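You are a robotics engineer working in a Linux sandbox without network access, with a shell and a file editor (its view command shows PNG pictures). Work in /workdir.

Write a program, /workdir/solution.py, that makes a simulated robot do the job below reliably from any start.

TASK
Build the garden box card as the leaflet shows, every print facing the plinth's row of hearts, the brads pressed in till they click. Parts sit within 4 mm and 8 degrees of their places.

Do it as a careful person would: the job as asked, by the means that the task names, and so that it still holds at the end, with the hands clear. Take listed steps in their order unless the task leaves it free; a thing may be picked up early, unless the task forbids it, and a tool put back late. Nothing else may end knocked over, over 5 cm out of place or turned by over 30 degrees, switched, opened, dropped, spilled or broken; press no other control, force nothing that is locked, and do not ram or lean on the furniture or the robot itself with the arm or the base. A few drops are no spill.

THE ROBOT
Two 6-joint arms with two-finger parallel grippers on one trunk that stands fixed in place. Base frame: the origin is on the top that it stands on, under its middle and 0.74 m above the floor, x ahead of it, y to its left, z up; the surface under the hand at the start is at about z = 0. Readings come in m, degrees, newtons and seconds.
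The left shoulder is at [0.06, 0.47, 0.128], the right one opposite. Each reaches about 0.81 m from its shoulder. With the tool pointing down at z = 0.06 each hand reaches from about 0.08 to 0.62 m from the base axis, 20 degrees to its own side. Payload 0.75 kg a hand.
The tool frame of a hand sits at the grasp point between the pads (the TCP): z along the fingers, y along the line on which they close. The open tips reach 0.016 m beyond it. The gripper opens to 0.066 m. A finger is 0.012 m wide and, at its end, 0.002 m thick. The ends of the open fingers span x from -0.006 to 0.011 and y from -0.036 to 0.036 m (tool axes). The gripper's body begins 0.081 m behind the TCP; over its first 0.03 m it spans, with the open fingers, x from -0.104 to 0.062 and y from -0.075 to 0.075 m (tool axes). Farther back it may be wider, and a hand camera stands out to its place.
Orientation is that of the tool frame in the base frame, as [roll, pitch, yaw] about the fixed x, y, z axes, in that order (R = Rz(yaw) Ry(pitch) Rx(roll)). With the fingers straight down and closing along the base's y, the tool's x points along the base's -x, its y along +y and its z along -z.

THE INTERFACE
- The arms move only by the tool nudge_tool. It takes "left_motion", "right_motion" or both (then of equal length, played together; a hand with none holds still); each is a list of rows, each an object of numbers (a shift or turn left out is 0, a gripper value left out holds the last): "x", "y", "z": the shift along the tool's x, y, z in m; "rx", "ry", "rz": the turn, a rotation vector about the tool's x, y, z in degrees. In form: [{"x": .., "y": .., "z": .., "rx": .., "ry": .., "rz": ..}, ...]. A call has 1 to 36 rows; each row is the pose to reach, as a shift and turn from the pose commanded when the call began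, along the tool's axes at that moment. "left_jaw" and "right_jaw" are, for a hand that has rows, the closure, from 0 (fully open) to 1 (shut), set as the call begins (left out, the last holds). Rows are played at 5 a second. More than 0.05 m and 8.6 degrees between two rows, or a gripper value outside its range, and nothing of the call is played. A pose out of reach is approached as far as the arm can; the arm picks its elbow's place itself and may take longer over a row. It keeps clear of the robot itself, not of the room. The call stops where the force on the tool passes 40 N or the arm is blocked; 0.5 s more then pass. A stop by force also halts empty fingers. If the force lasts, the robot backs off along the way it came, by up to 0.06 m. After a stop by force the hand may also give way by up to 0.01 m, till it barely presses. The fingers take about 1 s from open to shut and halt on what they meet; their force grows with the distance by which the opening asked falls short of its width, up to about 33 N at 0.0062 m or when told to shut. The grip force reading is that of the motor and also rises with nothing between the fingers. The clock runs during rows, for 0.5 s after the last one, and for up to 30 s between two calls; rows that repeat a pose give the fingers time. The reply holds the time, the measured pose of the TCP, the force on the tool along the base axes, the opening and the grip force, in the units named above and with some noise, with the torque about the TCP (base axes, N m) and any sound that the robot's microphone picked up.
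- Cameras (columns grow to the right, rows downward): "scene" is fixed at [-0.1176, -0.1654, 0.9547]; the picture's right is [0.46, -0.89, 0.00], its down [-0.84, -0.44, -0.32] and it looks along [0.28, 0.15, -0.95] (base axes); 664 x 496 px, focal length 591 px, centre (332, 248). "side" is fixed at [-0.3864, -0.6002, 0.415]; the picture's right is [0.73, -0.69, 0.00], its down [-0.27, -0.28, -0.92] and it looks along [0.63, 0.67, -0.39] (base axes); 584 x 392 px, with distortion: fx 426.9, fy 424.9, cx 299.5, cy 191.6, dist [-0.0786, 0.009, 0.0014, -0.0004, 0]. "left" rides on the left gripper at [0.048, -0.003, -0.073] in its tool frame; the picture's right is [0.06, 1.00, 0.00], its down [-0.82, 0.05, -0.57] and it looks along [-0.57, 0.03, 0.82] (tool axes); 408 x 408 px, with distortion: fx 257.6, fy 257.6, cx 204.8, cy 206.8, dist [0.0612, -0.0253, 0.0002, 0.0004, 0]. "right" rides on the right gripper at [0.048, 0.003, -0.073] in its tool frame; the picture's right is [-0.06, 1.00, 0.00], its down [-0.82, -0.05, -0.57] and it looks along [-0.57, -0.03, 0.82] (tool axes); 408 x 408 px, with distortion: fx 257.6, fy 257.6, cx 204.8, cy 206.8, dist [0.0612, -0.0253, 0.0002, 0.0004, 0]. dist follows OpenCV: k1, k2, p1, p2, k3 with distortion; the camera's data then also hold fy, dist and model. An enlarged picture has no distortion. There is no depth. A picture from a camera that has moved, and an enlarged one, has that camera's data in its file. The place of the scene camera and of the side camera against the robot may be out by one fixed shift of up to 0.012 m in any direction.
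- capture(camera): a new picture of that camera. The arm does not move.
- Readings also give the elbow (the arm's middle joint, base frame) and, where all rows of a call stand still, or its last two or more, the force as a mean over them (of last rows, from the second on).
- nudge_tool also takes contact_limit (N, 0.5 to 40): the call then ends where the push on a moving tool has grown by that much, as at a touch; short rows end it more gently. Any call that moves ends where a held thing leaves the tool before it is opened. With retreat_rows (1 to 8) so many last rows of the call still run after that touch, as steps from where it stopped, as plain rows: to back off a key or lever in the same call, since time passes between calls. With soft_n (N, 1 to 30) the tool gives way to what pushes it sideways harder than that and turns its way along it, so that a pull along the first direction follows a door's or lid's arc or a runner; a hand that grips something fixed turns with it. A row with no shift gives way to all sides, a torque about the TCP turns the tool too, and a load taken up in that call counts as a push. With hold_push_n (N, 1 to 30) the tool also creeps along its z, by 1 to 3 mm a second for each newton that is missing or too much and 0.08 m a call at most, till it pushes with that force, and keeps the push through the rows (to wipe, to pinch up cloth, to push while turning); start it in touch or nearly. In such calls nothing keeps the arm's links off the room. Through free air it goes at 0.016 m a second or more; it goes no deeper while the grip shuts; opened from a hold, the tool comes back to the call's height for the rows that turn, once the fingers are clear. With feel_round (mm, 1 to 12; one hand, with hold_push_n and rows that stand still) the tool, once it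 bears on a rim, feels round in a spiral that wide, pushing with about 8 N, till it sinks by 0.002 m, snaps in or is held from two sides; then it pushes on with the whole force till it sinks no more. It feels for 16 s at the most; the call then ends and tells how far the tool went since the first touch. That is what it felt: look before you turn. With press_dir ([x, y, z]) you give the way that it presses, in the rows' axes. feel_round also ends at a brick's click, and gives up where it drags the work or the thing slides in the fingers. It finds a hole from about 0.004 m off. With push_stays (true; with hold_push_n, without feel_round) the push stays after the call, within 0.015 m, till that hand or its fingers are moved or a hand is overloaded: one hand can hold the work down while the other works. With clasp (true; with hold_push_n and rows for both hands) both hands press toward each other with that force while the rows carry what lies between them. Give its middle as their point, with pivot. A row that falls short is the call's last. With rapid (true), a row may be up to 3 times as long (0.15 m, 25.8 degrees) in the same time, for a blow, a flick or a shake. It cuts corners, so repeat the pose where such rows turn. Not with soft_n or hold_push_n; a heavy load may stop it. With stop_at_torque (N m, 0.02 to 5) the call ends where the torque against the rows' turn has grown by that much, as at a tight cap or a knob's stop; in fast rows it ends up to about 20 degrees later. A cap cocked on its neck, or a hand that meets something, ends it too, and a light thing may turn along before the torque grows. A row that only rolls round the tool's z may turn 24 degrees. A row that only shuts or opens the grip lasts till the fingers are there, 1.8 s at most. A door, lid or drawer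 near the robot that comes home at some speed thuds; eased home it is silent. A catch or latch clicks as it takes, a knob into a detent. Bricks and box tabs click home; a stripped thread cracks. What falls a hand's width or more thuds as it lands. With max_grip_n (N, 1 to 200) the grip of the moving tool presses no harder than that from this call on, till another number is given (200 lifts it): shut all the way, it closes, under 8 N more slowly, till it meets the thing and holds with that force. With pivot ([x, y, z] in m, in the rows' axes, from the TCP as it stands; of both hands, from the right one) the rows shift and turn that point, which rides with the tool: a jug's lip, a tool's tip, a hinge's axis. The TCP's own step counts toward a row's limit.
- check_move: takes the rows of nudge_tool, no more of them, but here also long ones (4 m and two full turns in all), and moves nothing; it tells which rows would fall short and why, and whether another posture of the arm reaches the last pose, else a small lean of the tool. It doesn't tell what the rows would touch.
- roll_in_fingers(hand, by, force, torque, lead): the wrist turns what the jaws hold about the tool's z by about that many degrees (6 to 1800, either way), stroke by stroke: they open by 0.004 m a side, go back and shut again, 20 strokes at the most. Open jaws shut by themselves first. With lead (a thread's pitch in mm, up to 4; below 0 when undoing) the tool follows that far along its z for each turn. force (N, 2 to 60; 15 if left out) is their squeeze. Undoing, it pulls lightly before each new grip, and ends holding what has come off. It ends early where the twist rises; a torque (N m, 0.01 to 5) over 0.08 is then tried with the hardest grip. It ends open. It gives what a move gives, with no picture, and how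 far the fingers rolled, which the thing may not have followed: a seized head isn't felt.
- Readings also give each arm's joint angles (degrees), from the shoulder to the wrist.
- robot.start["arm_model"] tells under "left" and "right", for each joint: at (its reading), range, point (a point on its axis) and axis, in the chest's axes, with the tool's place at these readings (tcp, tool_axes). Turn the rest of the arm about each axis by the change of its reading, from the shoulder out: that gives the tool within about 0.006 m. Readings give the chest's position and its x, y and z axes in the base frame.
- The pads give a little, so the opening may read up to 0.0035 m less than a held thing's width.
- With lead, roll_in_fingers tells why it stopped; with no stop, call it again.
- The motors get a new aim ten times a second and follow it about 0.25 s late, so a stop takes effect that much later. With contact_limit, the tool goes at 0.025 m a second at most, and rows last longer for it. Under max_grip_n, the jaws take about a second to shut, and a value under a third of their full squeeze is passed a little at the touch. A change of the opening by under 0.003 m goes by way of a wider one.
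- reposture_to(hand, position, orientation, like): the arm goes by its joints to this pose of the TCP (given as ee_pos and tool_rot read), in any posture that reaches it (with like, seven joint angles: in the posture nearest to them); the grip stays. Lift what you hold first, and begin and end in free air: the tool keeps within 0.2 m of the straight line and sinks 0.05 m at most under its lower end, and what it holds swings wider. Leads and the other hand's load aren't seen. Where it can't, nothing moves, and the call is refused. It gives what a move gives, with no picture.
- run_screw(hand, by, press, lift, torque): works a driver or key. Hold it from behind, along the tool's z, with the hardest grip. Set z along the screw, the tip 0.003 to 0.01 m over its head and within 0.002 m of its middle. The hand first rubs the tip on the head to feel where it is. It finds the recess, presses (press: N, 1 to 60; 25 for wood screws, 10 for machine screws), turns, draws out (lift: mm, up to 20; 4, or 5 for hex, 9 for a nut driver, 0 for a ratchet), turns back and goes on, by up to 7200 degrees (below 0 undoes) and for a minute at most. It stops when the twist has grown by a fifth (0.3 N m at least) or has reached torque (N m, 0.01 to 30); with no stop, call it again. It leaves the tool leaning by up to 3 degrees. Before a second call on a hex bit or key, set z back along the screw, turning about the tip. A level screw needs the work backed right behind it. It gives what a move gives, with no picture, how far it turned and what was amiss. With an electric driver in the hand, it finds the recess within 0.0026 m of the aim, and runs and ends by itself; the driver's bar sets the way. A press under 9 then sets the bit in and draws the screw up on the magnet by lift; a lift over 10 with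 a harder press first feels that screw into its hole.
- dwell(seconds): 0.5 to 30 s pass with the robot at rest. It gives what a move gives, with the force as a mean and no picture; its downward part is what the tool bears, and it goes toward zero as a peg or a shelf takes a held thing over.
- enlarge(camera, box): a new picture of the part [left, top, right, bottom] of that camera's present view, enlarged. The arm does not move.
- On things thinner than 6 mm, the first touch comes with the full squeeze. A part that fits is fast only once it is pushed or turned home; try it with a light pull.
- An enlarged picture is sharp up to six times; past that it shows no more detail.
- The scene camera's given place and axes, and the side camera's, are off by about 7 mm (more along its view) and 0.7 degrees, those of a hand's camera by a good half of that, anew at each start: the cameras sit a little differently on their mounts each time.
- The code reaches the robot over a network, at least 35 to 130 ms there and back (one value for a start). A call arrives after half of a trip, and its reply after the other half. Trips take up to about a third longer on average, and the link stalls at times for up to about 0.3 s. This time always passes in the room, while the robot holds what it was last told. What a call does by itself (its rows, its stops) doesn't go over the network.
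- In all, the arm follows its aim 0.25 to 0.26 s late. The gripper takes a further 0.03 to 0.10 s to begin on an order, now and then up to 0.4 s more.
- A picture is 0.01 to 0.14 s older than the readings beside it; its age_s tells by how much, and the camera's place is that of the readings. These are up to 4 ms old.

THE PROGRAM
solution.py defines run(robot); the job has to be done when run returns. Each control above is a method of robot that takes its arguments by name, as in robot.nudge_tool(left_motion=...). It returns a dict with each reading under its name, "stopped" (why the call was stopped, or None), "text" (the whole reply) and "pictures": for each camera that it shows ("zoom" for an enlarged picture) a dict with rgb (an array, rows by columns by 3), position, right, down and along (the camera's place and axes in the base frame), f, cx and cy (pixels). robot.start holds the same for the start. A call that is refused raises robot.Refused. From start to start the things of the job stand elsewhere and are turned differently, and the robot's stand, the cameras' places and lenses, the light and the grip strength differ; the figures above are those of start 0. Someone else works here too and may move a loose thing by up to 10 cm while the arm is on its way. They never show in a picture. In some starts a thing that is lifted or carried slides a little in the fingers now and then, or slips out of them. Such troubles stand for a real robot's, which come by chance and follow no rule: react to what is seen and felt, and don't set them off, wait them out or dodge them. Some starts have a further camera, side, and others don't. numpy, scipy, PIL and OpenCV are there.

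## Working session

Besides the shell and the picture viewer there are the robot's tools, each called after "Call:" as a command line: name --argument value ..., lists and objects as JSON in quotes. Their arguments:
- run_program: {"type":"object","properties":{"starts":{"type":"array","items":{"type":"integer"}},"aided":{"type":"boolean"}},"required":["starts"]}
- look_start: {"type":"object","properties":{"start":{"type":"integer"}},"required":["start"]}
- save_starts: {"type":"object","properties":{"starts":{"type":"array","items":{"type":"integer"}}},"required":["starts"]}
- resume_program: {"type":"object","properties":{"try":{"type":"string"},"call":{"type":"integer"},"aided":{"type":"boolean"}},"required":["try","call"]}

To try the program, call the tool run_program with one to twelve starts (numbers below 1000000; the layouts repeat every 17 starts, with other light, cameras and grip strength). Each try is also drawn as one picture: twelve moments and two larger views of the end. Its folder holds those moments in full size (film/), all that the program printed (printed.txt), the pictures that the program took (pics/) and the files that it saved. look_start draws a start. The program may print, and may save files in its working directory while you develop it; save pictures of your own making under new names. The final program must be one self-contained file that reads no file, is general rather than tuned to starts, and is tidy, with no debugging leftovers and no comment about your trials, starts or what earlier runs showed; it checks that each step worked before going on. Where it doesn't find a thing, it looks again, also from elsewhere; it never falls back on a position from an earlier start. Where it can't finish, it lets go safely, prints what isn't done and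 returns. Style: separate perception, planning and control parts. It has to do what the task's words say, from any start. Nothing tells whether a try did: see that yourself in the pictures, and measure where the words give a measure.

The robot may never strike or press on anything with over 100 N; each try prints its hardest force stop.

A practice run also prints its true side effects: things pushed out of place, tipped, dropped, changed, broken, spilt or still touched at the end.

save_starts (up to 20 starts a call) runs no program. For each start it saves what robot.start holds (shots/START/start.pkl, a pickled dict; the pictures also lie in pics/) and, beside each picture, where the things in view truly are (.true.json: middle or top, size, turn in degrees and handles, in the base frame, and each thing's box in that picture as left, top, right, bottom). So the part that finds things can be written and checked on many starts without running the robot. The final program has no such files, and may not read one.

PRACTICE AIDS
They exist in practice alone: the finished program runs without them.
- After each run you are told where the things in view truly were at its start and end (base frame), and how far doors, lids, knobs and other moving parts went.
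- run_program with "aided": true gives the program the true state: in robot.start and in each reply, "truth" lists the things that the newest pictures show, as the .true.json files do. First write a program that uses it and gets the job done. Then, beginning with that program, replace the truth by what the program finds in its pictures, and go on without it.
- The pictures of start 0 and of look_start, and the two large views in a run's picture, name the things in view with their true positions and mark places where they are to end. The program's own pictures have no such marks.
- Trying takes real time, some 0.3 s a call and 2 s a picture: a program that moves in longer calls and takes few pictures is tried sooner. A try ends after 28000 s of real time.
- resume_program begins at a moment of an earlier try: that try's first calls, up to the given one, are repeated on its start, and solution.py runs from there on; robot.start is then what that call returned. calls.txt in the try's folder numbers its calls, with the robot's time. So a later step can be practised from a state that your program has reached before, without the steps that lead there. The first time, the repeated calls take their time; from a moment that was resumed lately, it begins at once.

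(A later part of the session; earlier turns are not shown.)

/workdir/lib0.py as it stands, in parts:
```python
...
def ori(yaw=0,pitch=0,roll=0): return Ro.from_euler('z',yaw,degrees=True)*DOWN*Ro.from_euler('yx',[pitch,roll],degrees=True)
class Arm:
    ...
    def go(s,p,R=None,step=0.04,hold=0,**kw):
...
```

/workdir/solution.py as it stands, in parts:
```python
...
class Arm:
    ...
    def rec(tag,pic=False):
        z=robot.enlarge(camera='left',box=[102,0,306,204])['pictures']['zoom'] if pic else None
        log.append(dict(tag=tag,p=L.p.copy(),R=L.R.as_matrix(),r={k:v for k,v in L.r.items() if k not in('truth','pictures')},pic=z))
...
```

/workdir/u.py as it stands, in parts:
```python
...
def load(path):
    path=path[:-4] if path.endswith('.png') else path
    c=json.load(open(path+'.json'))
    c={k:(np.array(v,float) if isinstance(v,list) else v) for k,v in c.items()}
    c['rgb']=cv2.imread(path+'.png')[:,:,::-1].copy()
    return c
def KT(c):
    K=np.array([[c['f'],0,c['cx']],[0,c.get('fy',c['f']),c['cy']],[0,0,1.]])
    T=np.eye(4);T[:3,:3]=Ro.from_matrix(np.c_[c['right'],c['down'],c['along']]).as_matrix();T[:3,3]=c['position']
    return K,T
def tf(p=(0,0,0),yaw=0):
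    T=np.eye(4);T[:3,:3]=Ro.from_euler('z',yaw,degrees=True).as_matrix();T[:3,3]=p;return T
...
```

View /workdir/v/a.png

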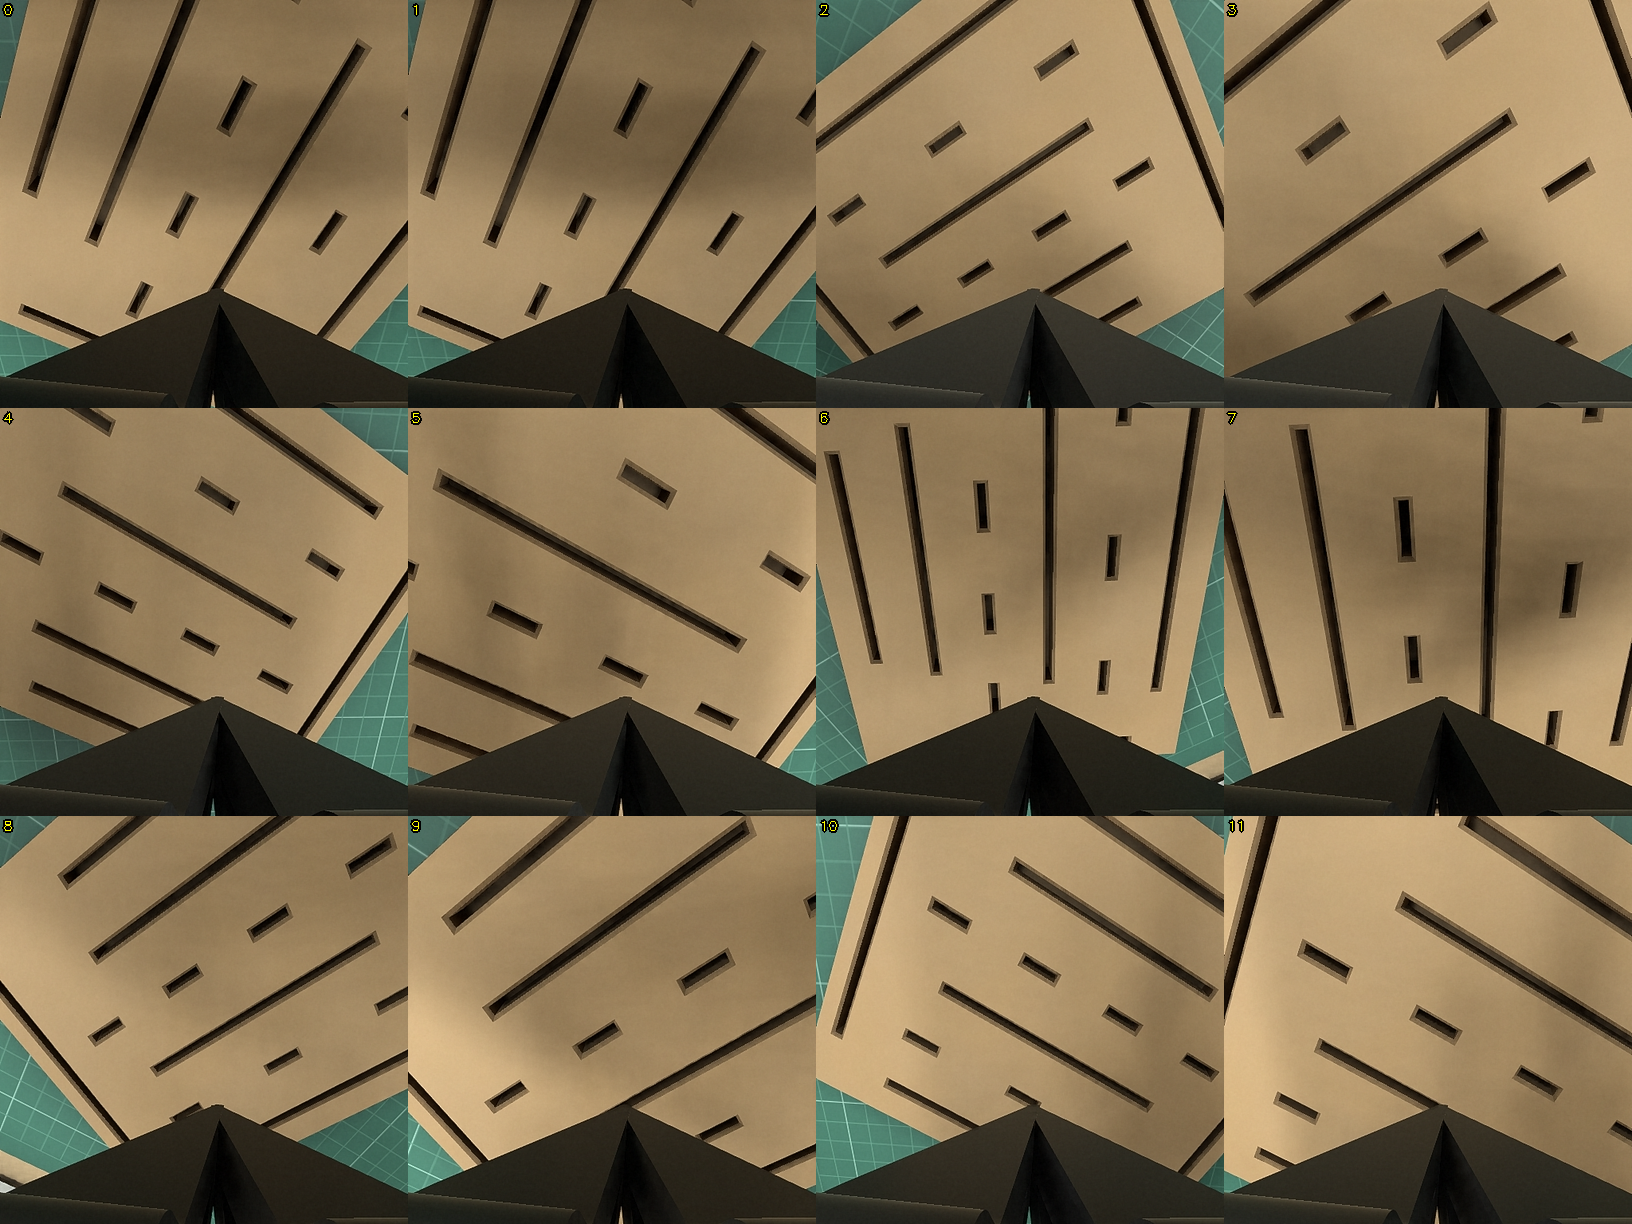

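```bash
cd /workdir; cat > kin.py <<'E'
import numpy as np
from scipy.spatial.transform import Rotation as Ro
def rigid(R=np.eye(3),p=(0,0,0)):
    T=np.eye(4);T[:3,:3]=R;T[:3,3]=p;return T
def rot(v): return Ro.from_rotvec(v).as_matrix()
def logr(R): return Ro.from_matrix(R).as_rotvec()
class Kin:
    def __init__(s,start,h):
        m=start['arm_model'][h];s.h=h;s.idx=[0,1,3,4,5,6]
        s.at=np.radians(m['at'])[s.idx];s.pt=np.array(m['point'])[s.idx]+[0,0,0.128]
        s.ax=np.array(m['axis'])[s.idx];s.ax/=np.linalg.norm(s.ax,axis=1)[:,None]
        s.T0=rigid(Ro.from_matrix(np.array(m['tool_axes']).T).as_matrix(),np.array(m['tcp'])+[0,0,0.128])
    def fk(s,q,jac=False):
        T=np.eye(4);A=[];P=[]
        for a,p,d in zip(s.ax,s.pt,q-s.at):
            A.append(T[:3,:3]@a);P.append(T[:3,:3]@p+T[:3,3]);R=rot(a*d);T=T@rigid(R,p-R@p)
        T=T@s.T0
        if not jac: return T
        A=np.array(A);P=np.array(P)
        return T,np.r_[np.cross(A,T[:3,3]-P).T,A.T],P
    def ik(s,G,q):
        q=q.copy()
        for i in range(30):
            T,J,_=s.fk(q,True);e=np.r_[G[:3,3]-T[:3,3],logr(G[:3,:3]@T[:3,:3].T)]
            d=np.linalg.solve(J.T@J+1e-8*np.eye(6),J.T@e);q+=d*min(1,.3/max(abs(d).max(),1e-9))
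            if abs(d).max()<1e-7:break
        return q
    def read(s,r):
        G=rigid(Ro.from_euler('xyz',r[s.h+'_tool_rot'],degrees=True).as_matrix(),r[s.h+'_ee_pos'])
        return G,np.radians(r[s.h+'_joint angles'])[s.idx]
E
cat > fit0.py <<'E'
from u import *
from kin import *
from scipy.ndimage import gaussian_filter1d
SLOTS=[(0,55,102.3,4.6),(0,11,90.3,4.6),(0,-33,78.3,4.6),(0,-55,66.3,4.6),(74,0,4.6,93.6),(-74,0,4.6,93.6)]+[(x,33,14.6,4.6) for x in(-44,0,44)]+[(x,-11,14.6,4.6) for x in(-51,-17,17,51)]
def marks():
    P=[];N=[]
    for x,y,w,h in SLOTS:
        for s in(-1,1):
            for t in np.linspace(-w/2+1.5,w/2-1.5,max(1,int(w/2.5))) if w>5 else [0]: P.append((x+t,y+s*h/2,18));N.append((0,s,0))
            for t in np.linspace(-h/2+1.5,h/2-1.5,max(1,int(h/2.5))) if h>5 else [0]: P.append((x+s*w/2,y+t,18));N.append((s,0,0))
    return np.array(P)*1e-3,np.array(N,float)
def prj(K,T,P):
    Q=(P-T[:3,3])@T[:3,:3];return Q[...,:2]/Q[...,2:]*K[0,0]+K[:2,2]
def locate(c,T,O,coarse=True):
    K,_=KT(c);g=c['rgb'].astype(np.float32).mean(2)
    top=cv2.GaussianBlur(cv2.morphologyEx(cv2.GaussianBlur(g,(0,0),1),cv2.MORPH_CLOSE,np.ones((25,25))),(0,0),2);rel=g/np.maximum(top,1)
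    wood=cv2.erode(((top>55)&(cv2.GaussianBlur((c['rgb'][...,0].astype(np.float32)-c['rgb'][...,1]),(0,0),5)>3)).astype(np.uint8),np.ones((7,7)))
    P,N=marks();P=P@O[:3,:3].T+O[:3,3];N=N@O[:3,:3].T
    T=T.copy()
    if coarse:
        dark=cv2.GaussianBlur((1-rel)*wood-.1*wood,(0,0),4);best=(-1e9,)
        C=P-N*.002
        for yaw in np.arange(-8,8.1,1.5):
            T2=T.copy();T2[:3,:3]=rot(np.array([0,0,np.radians(yaw)]))@T[:3,:3]
            for dz in(-.01,0,.01):
                D=np.array([(x,y,dz) for x in np.arange(-.04,.04,.002) for y in np.arange(-.04,.04,.002)])
                uv=prj(K,T2,C[None,::3]-D[:,None]).astype(np.float32)
                sc=cv2.remap(dark,uv[...,0],uv[...,1],1).sum(1);k=sc.argmax()
                if sc[k]>best[0]: T3=T2.copy();T3[:3,3]+=D[k];best=(sc[k],T3)
        T=best[1]
    for R in(14,10,6,4,3,3):
        uv=prj(K,T,P);t=prj(K,T,P+np.cross(N,[0,0,1])*1e-4)-uv;t/=np.linalg.norm(t,axis=1)[:,None];n=np.c_[t[:,1],-t[:,0]]
        n*=np.sign(((prj(K,T,P+N*1e-4)-uv)*n).sum(1))[:,None]
        s=np.arange(R,-R-.01,-.25);S=(uv[:,None]+s[None,:,None]*n[:,None]-.5).astype(np.float32)
        pr=sum(cv2.remap(rel,S[...,0]+np.float32(k)*t[:,:1].astype(np.float32),S[...,1]+np.float32(k)*t[:,1:].astype(np.float32),1) for k in(-1.5,0,1.5))/3
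        ok=(cv2.remap(wood,S[...,0],S[...,1],0).min(1)>0)
        lv=.84;cr=(pr[:,:-1]>lv)&(pr[:,1:]<=lv);k=np.where(cr,abs(s[:-1]),1e9).argmin(1);ok&=cr.any(1);i=np.arange(len(k))
        d=s[k]-.25*(pr[i,k]-lv)/np.maximum(pr[i,k]-pr[i,k+1],1e-6)
        J=[]
        for a in range(6):
            x=np.zeros(6);x[a]=1e-6;J.append(((prj(K,T@rigid(rot(x[3:]),x[:3]),P)-uv)*n).sum(1)/1e-6)
        J=np.c_[np.array(J).T,np.ones(len(P))][ok];d=d[ok];x=np.zeros(7)
        for it in range(10):
            e=d-J@x;w=1/(1+(e/max(.4,R/3*.8**it))**2);x=np.linalg.solve(J.T@(J*w[:,None])+np.diag([1e2]*3+[10]*3+[10]),J.T@(w*d))
        T=T@rigid(rot(x[3:6]),x[:3])
    return T,ok.sum(),np.median(abs(e))
E
cat > t3.py <<'E'
from fit0 import *
np.set_printoptions(precision=2,suppress=True,linewidth=200)
D=pickle.load(open('runs/005_start2/log.pkl','rb'))
k=Kin(D['start'],'left');O=tf([0.202,0.071,0],-27)
out=[]
for e in D['log']:
    if not e['pic']: continue
    G,q=k.read(e['r']);q2=k.ik(G,q)
    K,T=KT(e['pic']);X=np.linalg.inv(G)@T
    T2,n,res=locate(e['pic'],T,O)
    G2=T2@np.linalg.inv(X)
    print(e['tag'],n,'%.2f'%res,'dp',(G2[:3,3]-G[:3,3])*1e3,'dR',np.degrees(logr(G2[:3,:3]@G[:3,:3].T)),'dq',np.degrees(k.ik(G2,q2)-q2),'ikres',abs(np.degrees(q2-q)).max().round(2))
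    out.append((q2,T2,X))
print(X)
pickle.dump(out,open('v/cal.pkl','wb'))
E
python3 t3.py
```

```text
first 293 0.05 dp [ 3.59 -9.6   0.69] dR [-0.16 -5.6  -2.25] dq [ 2.4   0.62 -0.82 -5.51 -1.61  1.63] ikres 0.06
dwell 289 0.05 dp [ 3.78 -9.51  0.78] dR [-0.17 -5.59 -2.29] dq [ 2.37  0.59 -0.81 -5.5  -1.62  1.61] ikres 0.1
ax0 289 0.05 dp [ 3.91 -9.62  0.65] dR [-0.09 -5.62 -2.33] dq [ 2.38  0.61 -0.83 -5.53 -1.63  1.62] ikres 0.06
ax0 284 0.05 dp [ 3.79 -9.64  0.69] dR [-0.14 -5.59 -2.33] dq [ 2.37  0.62 -0.85 -5.5  -1.61  1.6 ] ikres 0.08
ax0 275 0.05 dp [ 3.66 -9.78  0.47] dR [-0.23 -5.63 -2.43] dq [ 2.4   0.64 -0.84 -5.57 -1.62  1.63] ikres 0.11
ax0 282 0.05 dp [ 3.77 -9.67  0.64] dR [-0.17 -5.6  -2.4 ] dq [ 2.38  0.62 -0.84 -5.52 -1.61  1.62] ikres 0.07
ax1 284 0.05 dp [ 3.95 -9.51  0.71] dR [-0.15 -5.58 -2.49] dq [ 2.38  0.59 -0.82 -5.51 -1.6   1.6 ] ikres 0.05
ax1 289 0.05 dp [ 3.94 -9.35  0.79] dR [-0.14 -5.59 -2.36] dq [ 2.35  0.57 -0.79 -5.52 -1.62  1.58] ikres 0.02
ax1 277 0.05 dp [ 3.63 -9.69  0.57] dR [-0.14 -5.64 -2.31] dq [ 2.39  0.64 -0.85 -5.55 -1.61  1.61] ikres 0.07
ax1 273 0.06 dp [ 3.67 -9.81  0.45] dR [-0.13 -5.63 -2.42] dq [ 2.41  0.66 -0.89 -5.55 -1.58  1.63] ikres 0.13
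ax2 288 0.05 dp [ 3.9  -9.7   0.47] dR [-0.17 -5.68 -2.39] dq [ 2.41  0.62 -0.83 -5.57 -1.64  1.65] ikres 0.07
ax2 276 0.06 dp [ 3.7  -9.61  0.63] dR [-0.14 -5.62 -2.38] dq [ 2.39  0.61 -0.84 -5.54 -1.59  1.63] ikres 0.04
ax2 267 0.05 dp [ 3.87 -9.84  0.53] dR [-0.15 -5.57 -2.48] dq [ 2.35  0.67 -0.89 -5.53 -1.59  1.57] ikres 0.07
ax2 278 0.05 dp [ 3.96 -9.98  0.73] dR [-0.14 -5.59 -2.47] dq [ 2.37  0.69 -0.97 -5.53 -1.52  1.6 ] ikres 0.11
yaw 337 0.05 dp [-0.32 -7.85  0.01] dR [ 0.4  -5.55 -1.95] dq [ 2.89  0.49 -0.52 -5.51 -1.18  2.12] ikres 0.1
yawlow 193 0.09 dp [-1.66 -7.66  0.13] dR [ 0.26 -5.41 -2.72] dq [ 2.97  0.29 -0.26 -5.65 -1.35  2.29] ikres 0.07
yaw 334 0.06 dp [  0.46 -10.12   0.21] dR [ 0.16 -5.51 -1.96] dq [ 2.83  0.78 -1.   -5.39 -1.24  2.02] ikres 0.1
yawlow 228 0.06 dp [-0.63 -9.91  0.33] dR [-0.05 -5.24 -2.7 ] dq [ 2.8   0.57 -0.72 -5.39 -1.42  2.05] ikres 0.04
yaw 322 0.06 dp [  3.36 -10.56   0.39] dR [-0.03 -5.52 -1.96] dq [ 2.46  0.89 -1.21 -5.35 -1.36  1.66] ikres 0.06
yawlow 233 0.08 dp [  2.12 -10.62   0.52] dR [-0.13 -5.27 -2.71] dq [ 2.47  0.76 -1.05 -5.35 -1.41  1.67] ikres 0.05
yaw 327 0.05 dp [ 4.64 -8.43  0.79] dR [-0.04 -5.85 -2.01] dq [ 2.35  0.49 -0.67 -5.67 -1.62  1.6 ] ikres 0.08
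yawlow 226 0.07 dp [ 3.58 -8.44  0.88] dR [-0.12 -5.6  -2.73] dq [ 2.35  0.39 -0.54 -5.71 -1.65  1.68] ikres 0.07
yaw 351 0.05 dp [ 4.03 -6.2   0.45] dR [ 0.2 -5.9 -2. ] dq [ 2.4   0.21 -0.18 -5.8  -1.6   1.71] ikres 0.08
yawlow 219 0.07 dp [ 2.92 -5.97  0.62] dR [ 0.12 -5.62 -2.7 ] dq [ 2.38  0.09 -0.04 -5.8  -1.62  1.76] ikres 0.07
[[ 0.06 -0.82 -0.57  0.05]
 [ 1.    0.05  0.03 -0.  ]
 [-0.   -0.58  0.82 -0.07]
 [ 0.    0.    0.    1.  ]]
```

```bash
cd /workdir; cat > t4.py <<'E'
from fit0 import *
from scipy.optimize import least_squares
np.set_printoptions(precision=2,suppress=True,linewidth=200)
D=pickle.load(open('runs/005_start2/log.pkl','rb'))
k=Kin(D['start'],'left');out=pickle.load(open('v/cal.pkl','rb'))
def res(x):
    r=[]
    for q,T,X in out:
        M=k.fk(q+x[:6])@X@rigid(rot(x[9:12]),x[6:9]);M=rigid(rot(x[15:18]),x[12:15])@M
        E=np.linalg.inv(T)@M
        r.append(np.r_[(M@np.linalg.inv(X))[:3,3]*1e3-(T@np.linalg.inv(X))[:3,3]*1e3,np.degrees(logr(M[:3,:3]@T[:3,:3].T))])
    return np.array(r)
f=lambda x:np.r_[(res(x)/[.2,.2,.2,.08,.08,.08]).ravel(),x[:6]/.05,x[6:9]/.004,x[9:12]/.007,x[12:15]/.001,x[15:18]/.003]
s=least_squares(f,np.zeros(18));x=s.x
print(np.degrees(x[:6]),x[6:9]*1e3,np.degrees(x[9:12]),x[12:15]*1e3,np.degrees(x[15:]));print(res(x))
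print('cam mount in tool',out[0][2][:3,:3]@x[6:9]*1e3)
E
python3 t4.py
```

```text
[ 2.46  0.62 -0.1  -5.5  -2.08  1.7 ] [-1.4   3.47 -1.43] [-0.   -0.18 -0.16] [-0.18 -0.09 -0.03] [ 0.03 -0.11  0.03]
[[ 0.2  -0.09  0.05  0.01 -0.02 -0.  ]
 [ 0.04 -0.16 -0.08  0.03 -0.02 -0.  ]
 [-0.01 -0.03 -0.01  0.04  0.01 -0.  ]
 [-0.   -0.03 -0.05  0.03 -0.02 -0.  ]
 [ 0.03  0.06  0.15 -0.    0.03  0.03]
 [ 0.03 -0.02 -0.    0.02 -0.    0.  ]
 [ 0.08 -0.1  -0.12  0.02 -0.01  0.01]
 [-0.12 -0.32 -0.1   0.02 -0.    0.01]
 [-0.05 -0.05  0.05  0.    0.02  0.01]
 [ 0.09  0.11  0.07 -0.01  0.02  0.01]
 [ 0.06 -0.    0.02  0.03  0.04  0.01]
 [ 0.08 -0.08 -0.06  0.01  0.01  0.  ]
 [-0.27  0.14  0.13 -0.    0.    0.02]
 [-0.16  0.3  -0.15 -0.01  0.    0.01]
 [-0.08  0.1   0.15 -0.07 -0.04  0.01]
 [ 0.22  0.07  0.06  0.    0.11 -0.01]
 [ 0.15 -0.05 -0.03 -0.03  0.03  0.01]
 [ 0.04 -0.14  0.02  0.08  0.06 -0.05]
 [-0.19  0.02  0.02 -0.05 -0.08 -0.02]
 [-0.07  0.13  0.04 -0.02 -0.06 -0.03]
 [ 0.19 -0.03 -0.18 -0.01 -0.    0.02]
 [ 0.07 -0.01 -0.13 -0.03  0.04 -0.02]
 [-0.16  0.16  0.17 -0.04 -0.05  0.  ]
 [-0.16  0.   -0.01 -0.04 -0.06 -0.02]]
cam mount in tool [-2.1  -1.28 -3.16]
```

```bash
cd /workdir; cat > body.py <<'E'
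def rowof(C,G):
    D=np.linalg.inv(C)@G
    return dict(zip(['x','y','z','rx','ry','rz'],np.r_[D[:3,3],np.degrees(logr(D[:3,:3]))].tolist()))
def run(robot):
    A={h:Arm(robot,h) for h in('left','right')}
    A['right'].go([0.17,-0.2,0.17],ori(30),jaw=1);A['left'].go([0.2,0.06,0.12],ori(0),jaw=1)
    r=robot.dwell(seconds=.5)
    K={h:Kin(robot.start,h) for h in A};C={h:rigid(A[h].R.as_matrix(),A[h].p) for h in A}
    def getq(h):
        G,q=K[h].read(r);return K[h].ik(G,q)
    rng=np.random.default_rng(0);d0=np.radians([.3,.65,.9,.3,.3,.2]);log=[]
    q0={h:getq(h) for h in A}
    for i in range(110):
        n=[1,2,4][i%3];kw={};rec={}
        for h in A:
            q=getq(h);sg=np.sign(q0[h]-q+rng.normal(size=6)*np.radians(1))
            e=sg*np.radians(np.exp(rng.uniform(np.log(.03),np.log(.8),6)));d=sg*d0*rng.uniform(.4,1.6,6)
            if i==0: e*=0;d*=0
            Gs=[K[h].fk(q+e+d)]*n+[K[h].fk(q+e)]
            kw[h+'_motion']=[rowof(C[h],G) for G in Gs];C[h]=Gs[-1];rec[h]=(q,e,d)
        r=robot.nudge_tool(**kw)
        for h in A: log.append((h,n,*rec[h],getq(h),r))
    pickle.dump(dict(log=log,start={k:v for k,v in robot.start.items() if k!='pictures'}),open('log.pkl','wb'))
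E
cat kin.py lib0.py body.py > solution.py
```

```text
(no output)
```

Call:
run_program --starts '[2,5,11]'

```text
start 2: the program ran to its end; ended at 149 s after 113 calls; force stops 0; side effects: none; picture: runs/006_start2/film.png
truly, at the start (base frame, m): slotted plinth middle [0.202, 0.071, 0.009], turned -27.0 degrees; sky panel middle [0.169, 0.311, 0.065], turned -86.0 degrees; tree cut-out middle [0.254, -0.205, 0.057], turned -90.0 degrees; cloud cut-out middle [0.254, -0.275, 0.058], turned -90.0 degrees; sun cut-out middle [0.254, -0.135, 0.062], turned -90.0 degrees; hill strip middle [0.129, 0.308, 0.038], turned -86.0 degrees; pink flower cut-out middle [0.2, -0.231, 0.041], turned -90.0 degrees; orange flower cut-out middle [0.2, -0.283, 0.044], turned -90.0 degrees; butterfly cut-out middle [0.2, -0.179, 0.047], turned -90.0 degrees; red flower cut-out middle [0.2, -0.127, 0.039], turned -90.0 degrees; meadow strip middle [0.087, 0.305, 0.028], turned -86.0 degrees; hello banner middle [0.045, 0.302, 0.022], turned -86.0 degrees; dotted side wall middle [0.212, 0.314, 0.071], turned -86.0 degrees; dotted side wall middle [0.254, 0.317, 0.071], turned -86.0 degrees; roof strip middle [0.114, -0.205, 0.03], turned -90.0 degrees; pink brad middle [0.082, -0.068, 0.009], turned 167.0 degrees
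truly, at the end (base frame, m): slotted plinth middle [0.202, 0.071, 0.009], turned -27.0 degrees; sky panel middle [0.169, 0.311, 0.065], turned -86.0 degrees; tree cut-out middle [0.254, -0.205, 0.057], turned -90.0 degrees; cloud cut-out middle [0.254, -0.275, 0.058], turned -90.0 degrees; sun cut-out middle [0.254, -0.135, 0.062], turned -90.0 degrees; hill strip middle [0.129, 0.308, 0.038], turned -86.0 degrees; pink flower cut-out middle [0.2, -0.231, 0.041], turned -90.0 degrees; orange flower cut-out middle [0.2, -0.283, 0.044], turned -90.0 degrees; butterfly cut-out middle [0.2, -0.179, 0.047], turned -90.0 degrees; red flower cut-out middle [0.2, -0.127, 0.039], turned -90.0 degrees; meadow strip middle [0.087, 0.305, 0.028], turned -86.0 degrees; hello banner middle [0.045, 0.302, 0.022], turned -86.0 degrees; dotted side wall middle [0.212, 0.314, 0.071], turned -86.0 degrees; dotted side wall middle [0.254, 0.317, 0.071], turned -86.0 degrees; roof strip middle [0.114, -0.205, 0.03], turned -90.0 degrees; pink brad middle [0.082, -0.068, 0.009], turned 167.0 degrees

start 5: the program ran to its end; ended at 142 s after 113 calls; force stops 0; side effects: none; picture: runs/006_start5/film.png
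truly, at the start (base frame, m): slotted plinth middle [0.149, 0.048, 0.009], turned -74.0 degrees; sky panel middle [0.17, 0.265, 0.065], turned -90.0 degrees; tree cut-out middle [0.244, -0.263, 0.057], turned -89.0 degrees; cloud cut-out middle [0.245, -0.333, 0.058], turned -89.0 degrees; sun cut-out middle [0.243, -0.193, 0.062], turned -89.0 degrees; hill strip middle [0.129, 0.265, 0.038], turned -90.0 degrees; pink flower cut-out middle [0.191, -0.29, 0.041], turned -89.0 degrees; orange flower cut-out middle [0.191, -0.342, 0.044], turned -89.0 degrees; butterfly cut-out middle [0.19, -0.238, 0.047], turned -89.0 degrees; red flower cut-out middle [0.189, -0.186, 0.039], turned -89.0 degrees; meadow strip middle [0.087, 0.265, 0.028], turned -90.0 degrees; hello banner middle [0.045, 0.265, 0.022], turned -90.0 degrees; dotted side wall middle [0.213, 0.265, 0.071], turned -90.0 degrees; dotted side wall middle [0.255, 0.265, 0.071], turned -90.0 degrees; roof strip middle [0.104, -0.265, 0.03], turned -89.0 degrees; pink brad middle [0.298, -0.195, 0.009], turned -168.0 degrees
truly, at the end (base frame, m): slotted plinth middle [0.149, 0.048, 0.009], turned -74.0 degrees; sky panel middle [0.17, 0.265, 0.065], turned -90.0 degrees; tree cut-out middle [0.244, -0.263, 0.057], turned -89.0 degrees; cloud cut-out middle [0.245, -0.333, 0.058], turned -89.0 degrees; sun cut-out middle [0.243, -0.193, 0.062], turned -89.0 degrees; hill strip middle [0.129, 0.265, 0.038], turned -90.0 degrees; pink flower cut-out middle [0.191, -0.29, 0.041], turned -89.0 degrees; orange flower cut-out middle [0.191, -0.342, 0.044], turned -89.0 degrees; butterfly cut-out middle [0.19, -0.238, 0.047], turned -89.0 degrees; red flower cut-out middle [0.189, -0.186, 0.039], turned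 -89.0 degrees; meadow strip middle [0.087, 0.265, 0.028], turned -90.0 degrees; hello banner middle [0.045, 0.265, 0.022], turned -90.0 degrees; dotted side wall middle [0.213, 0.265, 0.071], turned -90.0 degrees; dotted side wall middle [0.255, 0.265, 0.071], turned -90.0 degrees; roof strip middle [0.104, -0.265, 0.03], turned -89.0 degrees; pink brad middle [0.298, -0.195, 0.009], turned -168.0 degrees

start 11: the program ran to its end; ended at 143 s after 113 calls; force stops 0; side effects: none; picture: runs/006_start11/film.png
truly, at the start (base frame, m): slotted plinth middle [0.212, 0.033, 0.009], turned 144.0 degrees; sky panel middle [0.168, 0.271, 0.065], turned -87.0 degrees; tree cut-out middle [0.256, -0.26, 0.057], turned -88.0 degrees; cloud cut-out middle [0.259, -0.33, 0.058], turned -88.0 degrees; sun cut-out middle [0.254, -0.19, 0.062], turned -88.0 degrees; hill strip middle [0.128, 0.269, 0.038], turned -87.0 degrees; pink flower cut-out middle [0.203, -0.288, 0.041], turned -88.0 degrees; orange flower cut-out middle [0.205, -0.34, 0.044], turned -88.0 degrees; butterfly cut-out middle [0.201, -0.236, 0.047], turned -88.0 degrees; red flower cut-out middle [0.2, -0.184, 0.039], turned -88.0 degrees; meadow strip middle [0.086, 0.266, 0.028], turned -87.0 degrees; hello banner middle [0.044, 0.264, 0.022], turned -87.0 degrees; dotted side wall middle [0.212, 0.274, 0.071], turned -87.0 degrees; dotted side wall middle [0.254, 0.276, 0.071], turned -87.0 degrees; roof strip middle [0.116, -0.265, 0.03], turned -88.0 degrees; pink brad middle [0.315, -0.163, 0.009], turned 114.0 degrees
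truly, at the end (base frame, m): slotted plinth middle [0.212, 0.033, 0.009], turned 144.0 degrees; sky panel middle [0.168, 0.271, 0.065], turned -87.0 degrees; tree cut-out middle [0.256, -0.26, 0.057], turned -88.0 degrees; cloud cut-out middle [0.259, -0.33, 0.058], turned -88.0 degrees; sun cut-out middle [0.254, -0.19, 0.062], turned -88.0 degrees; hill strip middle [0.128, 0.269, 0.038], turned -87.0 degrees; pink flower cut-out middle [0.203, -0.288, 0.041], turned -88.0 degrees; orange flower cut-out middle [0.205, -0.34, 0.044], turned -88.0 degrees; butterfly cut-out middle [0.201, -0.236, 0.047], turned -88.0 degrees; red flower cut-out middle [0.2, -0.184, 0.039], turned -88.0 degrees; meadow strip middle [0.086, 0.266, 0.028], turned -87.0 degrees; hello banner middle [0.044, 0.264, 0.022], turned -87.0 degrees; dotted side wall middle [0.212, 0.274, 0.071], turned -87.0 degrees; dotted side wall middle [0.254, 0.276, 0.071], turned -87.0 degrees; roof strip middle [0.116, -0.265, 0.03], turned -88.0 degrees; pink brad middle [0.315, -0.163, 0.009], turned 114.0 degrees
```

```bash
cd /workdir; ls -l --time-style=full-iso runs/00[6-8]*/log.pkl runs/00[6-8]*/solution.py; python3 -c "import matplotlib; print(matplotlib.__version__)"
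```

```text
-rw-r--r-- 1 agent agent 287249 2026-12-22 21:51:05.935909964 +0000 runs/006_start11/log.pkl
-rw-r--r-- 1 agent agent   4804 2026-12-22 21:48:32.590179841 +0000 runs/006_start11/solution.py
-rw-r--r-- 1 agent agent 287072 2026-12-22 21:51:12.699909660 +0000 runs/006_start2/log.pkl
-rw-r--r-- 1 agent agent   4804 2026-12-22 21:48:32.176055436 +0000 runs/006_start2/solution.py
-rw-r--r-- 1 agent agent 286738 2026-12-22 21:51:07.215909907 +0000 runs/006_start5/log.pkl
-rw-r--r-- 1 agent agent   4804 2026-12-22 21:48:32.869047059 +0000 runs/006_start5/solution.pyTraceback (most recent call last):
  File "<string>", line 1, in <module>
    import matplotlib; print(matplotlib.__version__)
    ^^^^^^^^^^^^^^^^^
ModuleNotFoundError: No module named 'matplotlib'
```

```bash
cd /workdir; cat > plot.py <<'E'
import numpy as np, cv2
COL=[(255,0,0),(0,160,0),(0,0,255),(0,160,200),(200,0,200),(100,100,100)]
def scatter(x,y,c,xr,yr,title='',size=(330,260),grid=(None,None)):
    W,H=size;im=np.full((H,W,3),255,np.uint8)
    f=lambda a,b:(int((a-xr[0])/(xr[1]-xr[0])*(W-1)),int((yr[1]-b)/(yr[1]-yr[0])*(H-1)))
    gx=grid[0] or (xr[1]-xr[0])/5;gy=grid[1] or (yr[1]-yr[0])/5
    for a in np.arange(np.ceil(xr[0]/gx),xr[1]/gx+.01)*gx: cv2.line(im,f(a,yr[0]),f(a,yr[1]),(220,)*3);cv2.putText(im,'%g'%round(a,3),(f(a,0)[0],H-3),0,.33,(0,0,0))
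    for a in np.arange(np.ceil(yr[0]/gy),yr[1]/gy+.01)*gy: cv2.line(im,f(xr[0],a),f(xr[1],a),(220,)*3);cv2.putText(im,'%g'%round(a,3),(0,f(0,a)[1]),0,.33,(0,0,0))
    for a,b,k in zip(x,y,c): cv2.circle(im,f(a,b),2,COL[int(k)%6],-1)
    cv2.putText(im,title,(40,12),0,.4,(0,0,0));cv2.rectangle(im,(0,0),(W-1,H-1),(0,0,0));return im
E
cat > t5.py <<'E'
from plot import *; import pickle
rows=[]
for s in(2,5,11):
  L=pickle.load(open(f'runs/006_start{s}/log.pkl','rb'))['log']
  for h in('left','right'):
    E=[l for l in L if l[0]==h][2:];ims=[]
    n=np.array([l[1] for l in E]);q,e,d,q1=[np.degrees([l[k] for l in E]) for k in(2,3,4,5)]
    for j in range(6):
        sg=np.sign(e[:,j]);ims.append(scatter((e+d)[:,j]*sg,(q1-q)[:,j]*sg,np.log2(n)+3*0,(0,2.2),(-.2,1.5),f'{s} {h} j{j}',grid=(.2,.2)))
    rows.append(np.hstack(ims))
cv2.imwrite('v/a.png',np.vstack(rows))
E
python3 t5.py
```

```text
(no output)
```

View /workdir/v/a.png

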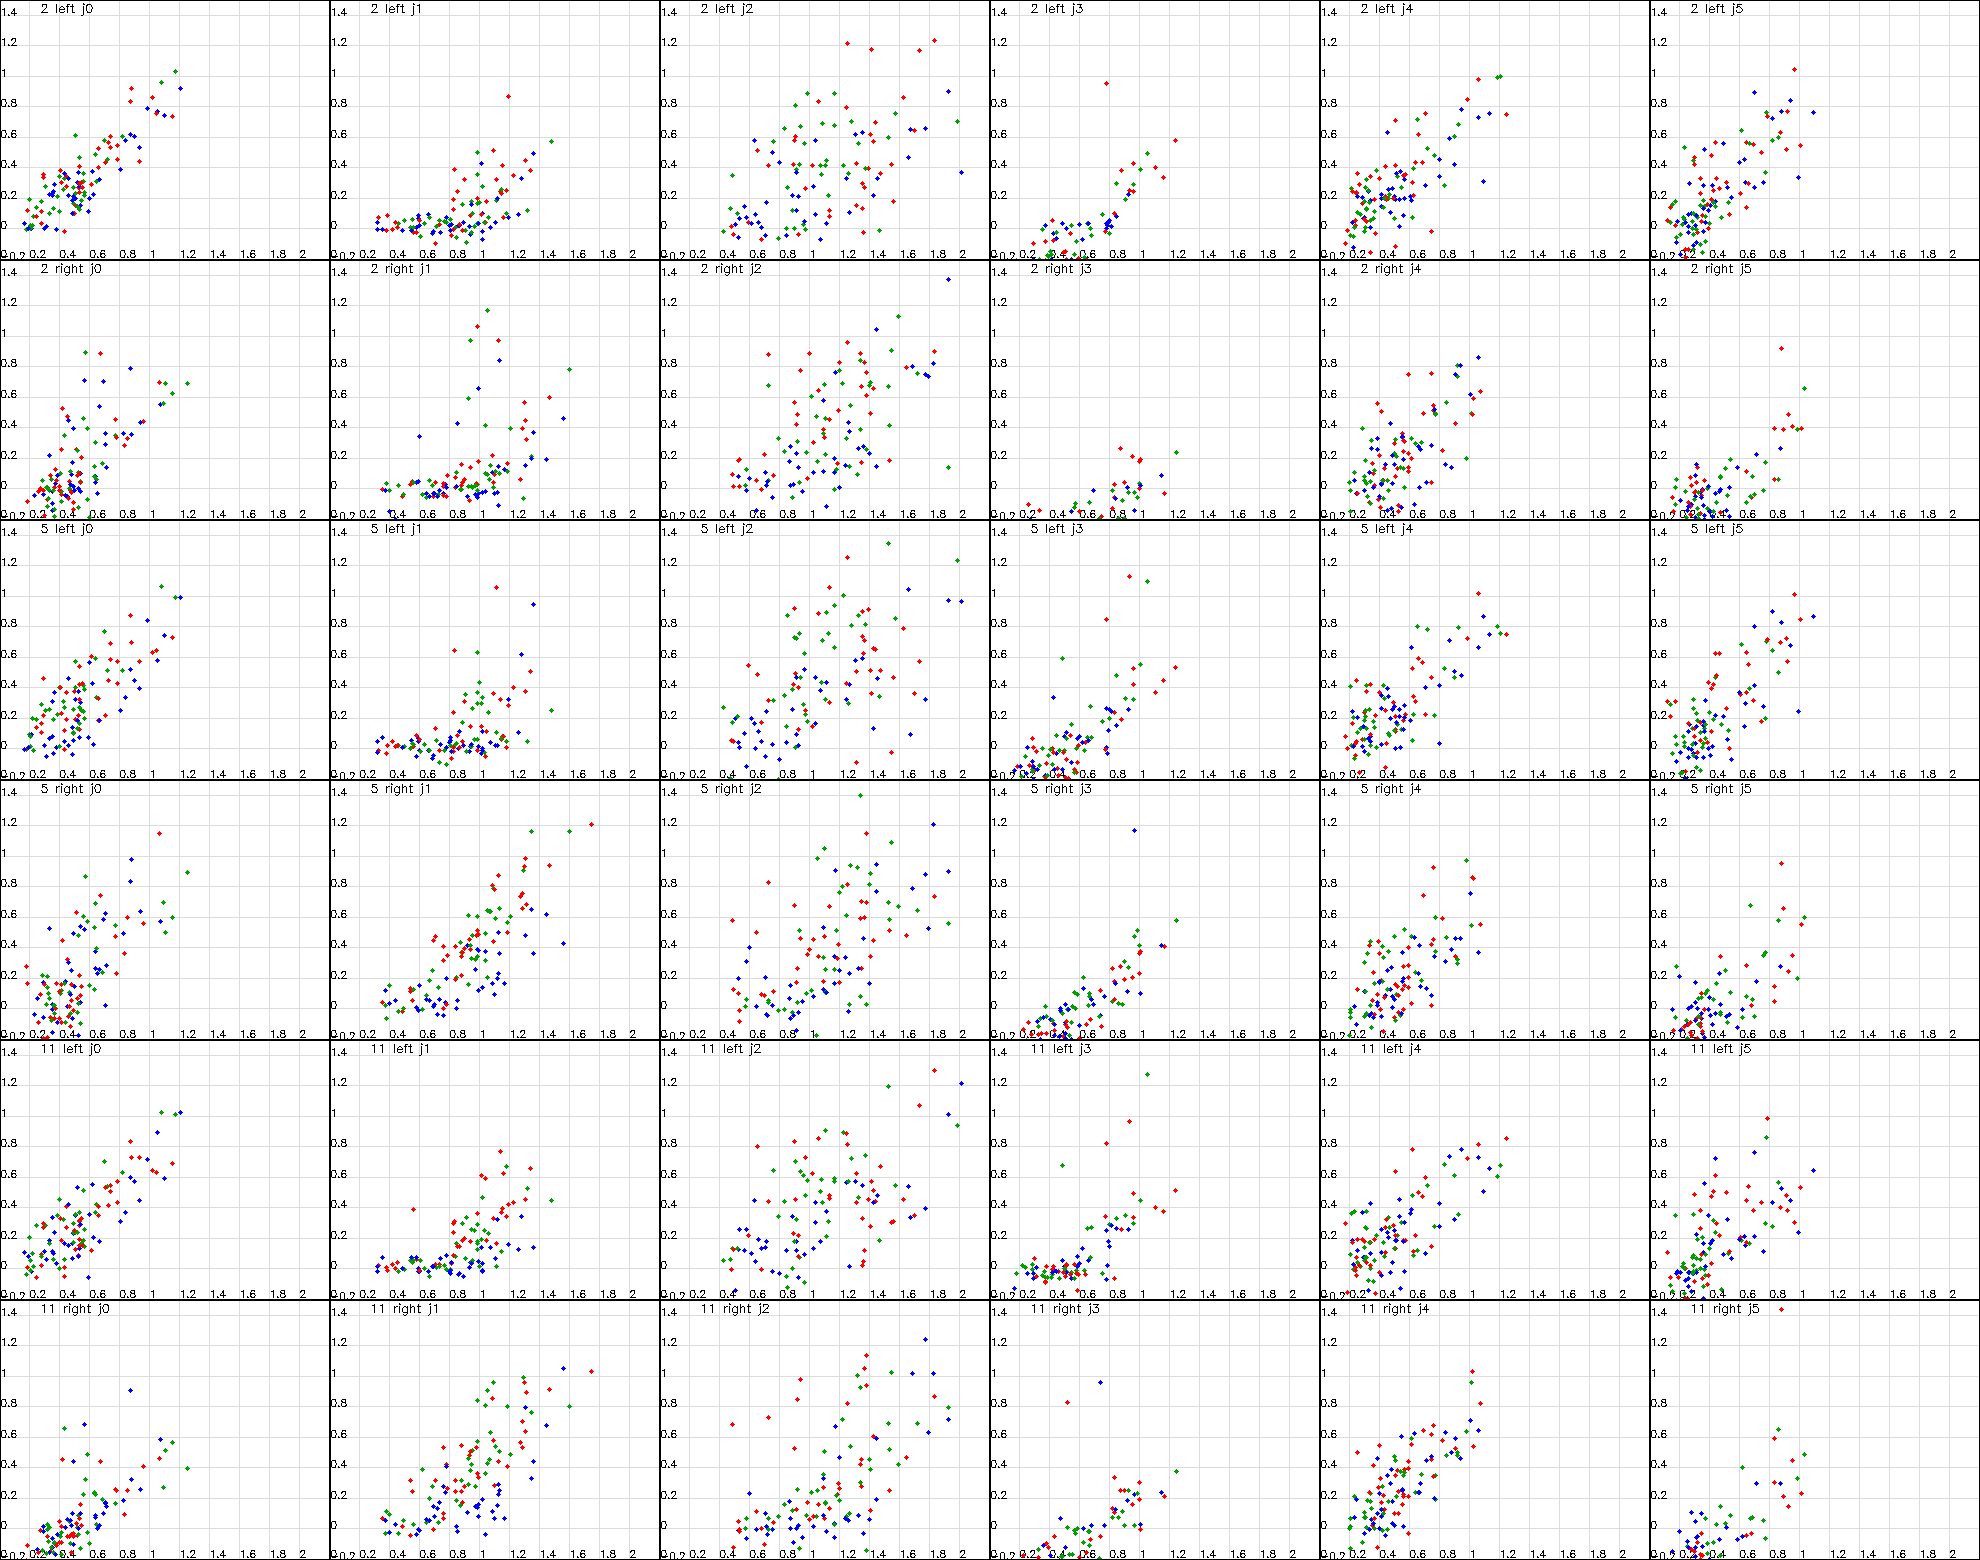

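```bash
cd /workdir; cat > body.py <<'E'
def rowof(C,G):
    D=np.linalg.inv(C)@G
    return dict(zip(['x','y','z','rx','ry','rz'],np.r_[D[:3,3],np.degrees(logr(D[:3,:3]))].tolist()))
def run(robot):
    C={'left':rigid(ori(0).as_matrix(),[0.2,0.08,0.12]),'right':rigid(ori(30).as_matrix(),[0.17,-0.2,0.17])}
    for h in ('right','left'):
        r=robot.reposture_to(hand=h,position=C[h][:3,3].tolist(),orientation=Ro.from_matrix(C[h][:3,:3]).as_euler('xyz',degrees=True).tolist(),like=robot.start[h+'_joint angles'])
    print(r['text'])
    print(robot.check_move(left_motion=[dict(x=.01),dict(x=-.9)])['text'])
    A=C
    K={h:Kin(robot.start,h) for h in A}
    def getq(h):
        G,q=K[h].read(r);return K[h].ik(G,q)
    rng=np.random.default_rng(0);d0=np.radians([.25,.75,.75,.3,.3,.2]);log=[]
    q0={h:getq(h) for h in A}
    for i in range(130):
        n=[1,2,4][i%3] if i<90 else 0;kw={};rec={}
        for h in A:
            q=getq(h);sg=np.sign(q0[h]-q+rng.normal(size=6)*np.radians(1))
            e=sg*np.radians(np.exp(rng.uniform(np.log(.03),np.log(.8),6)));d=sg*d0*rng.uniform(.4,1.6,6)
            if i==0: e*=0;d*=0
            Gs=[K[h].fk(q+e+d)]*n+[K[h].fk(q+e)]
            if n==0:
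                d=sg*d0
                Gs=[K[h].fk(q+e+d*a*(-1)**k) for k,a in enumerate(np.linspace(2.2,.7,8))]+[K[h].fk(q+e)]
            kw[h+'_motion']=[rowof(C[h],G) for G in Gs];C[h]=Gs[-1];rec[h]=(q,e,d)
        r=robot.nudge_tool(**kw)
        for h in A: log.append((h,n,*rec[h],getq(h),r))
    pickle.dump(dict(log=log,start={k:v for k,v in robot.start.items() if k!='pictures'}),open('log.pkl','wb'))
E
cat kin.py lib0.py body.py > solution.py
```

```text
(no output)
```

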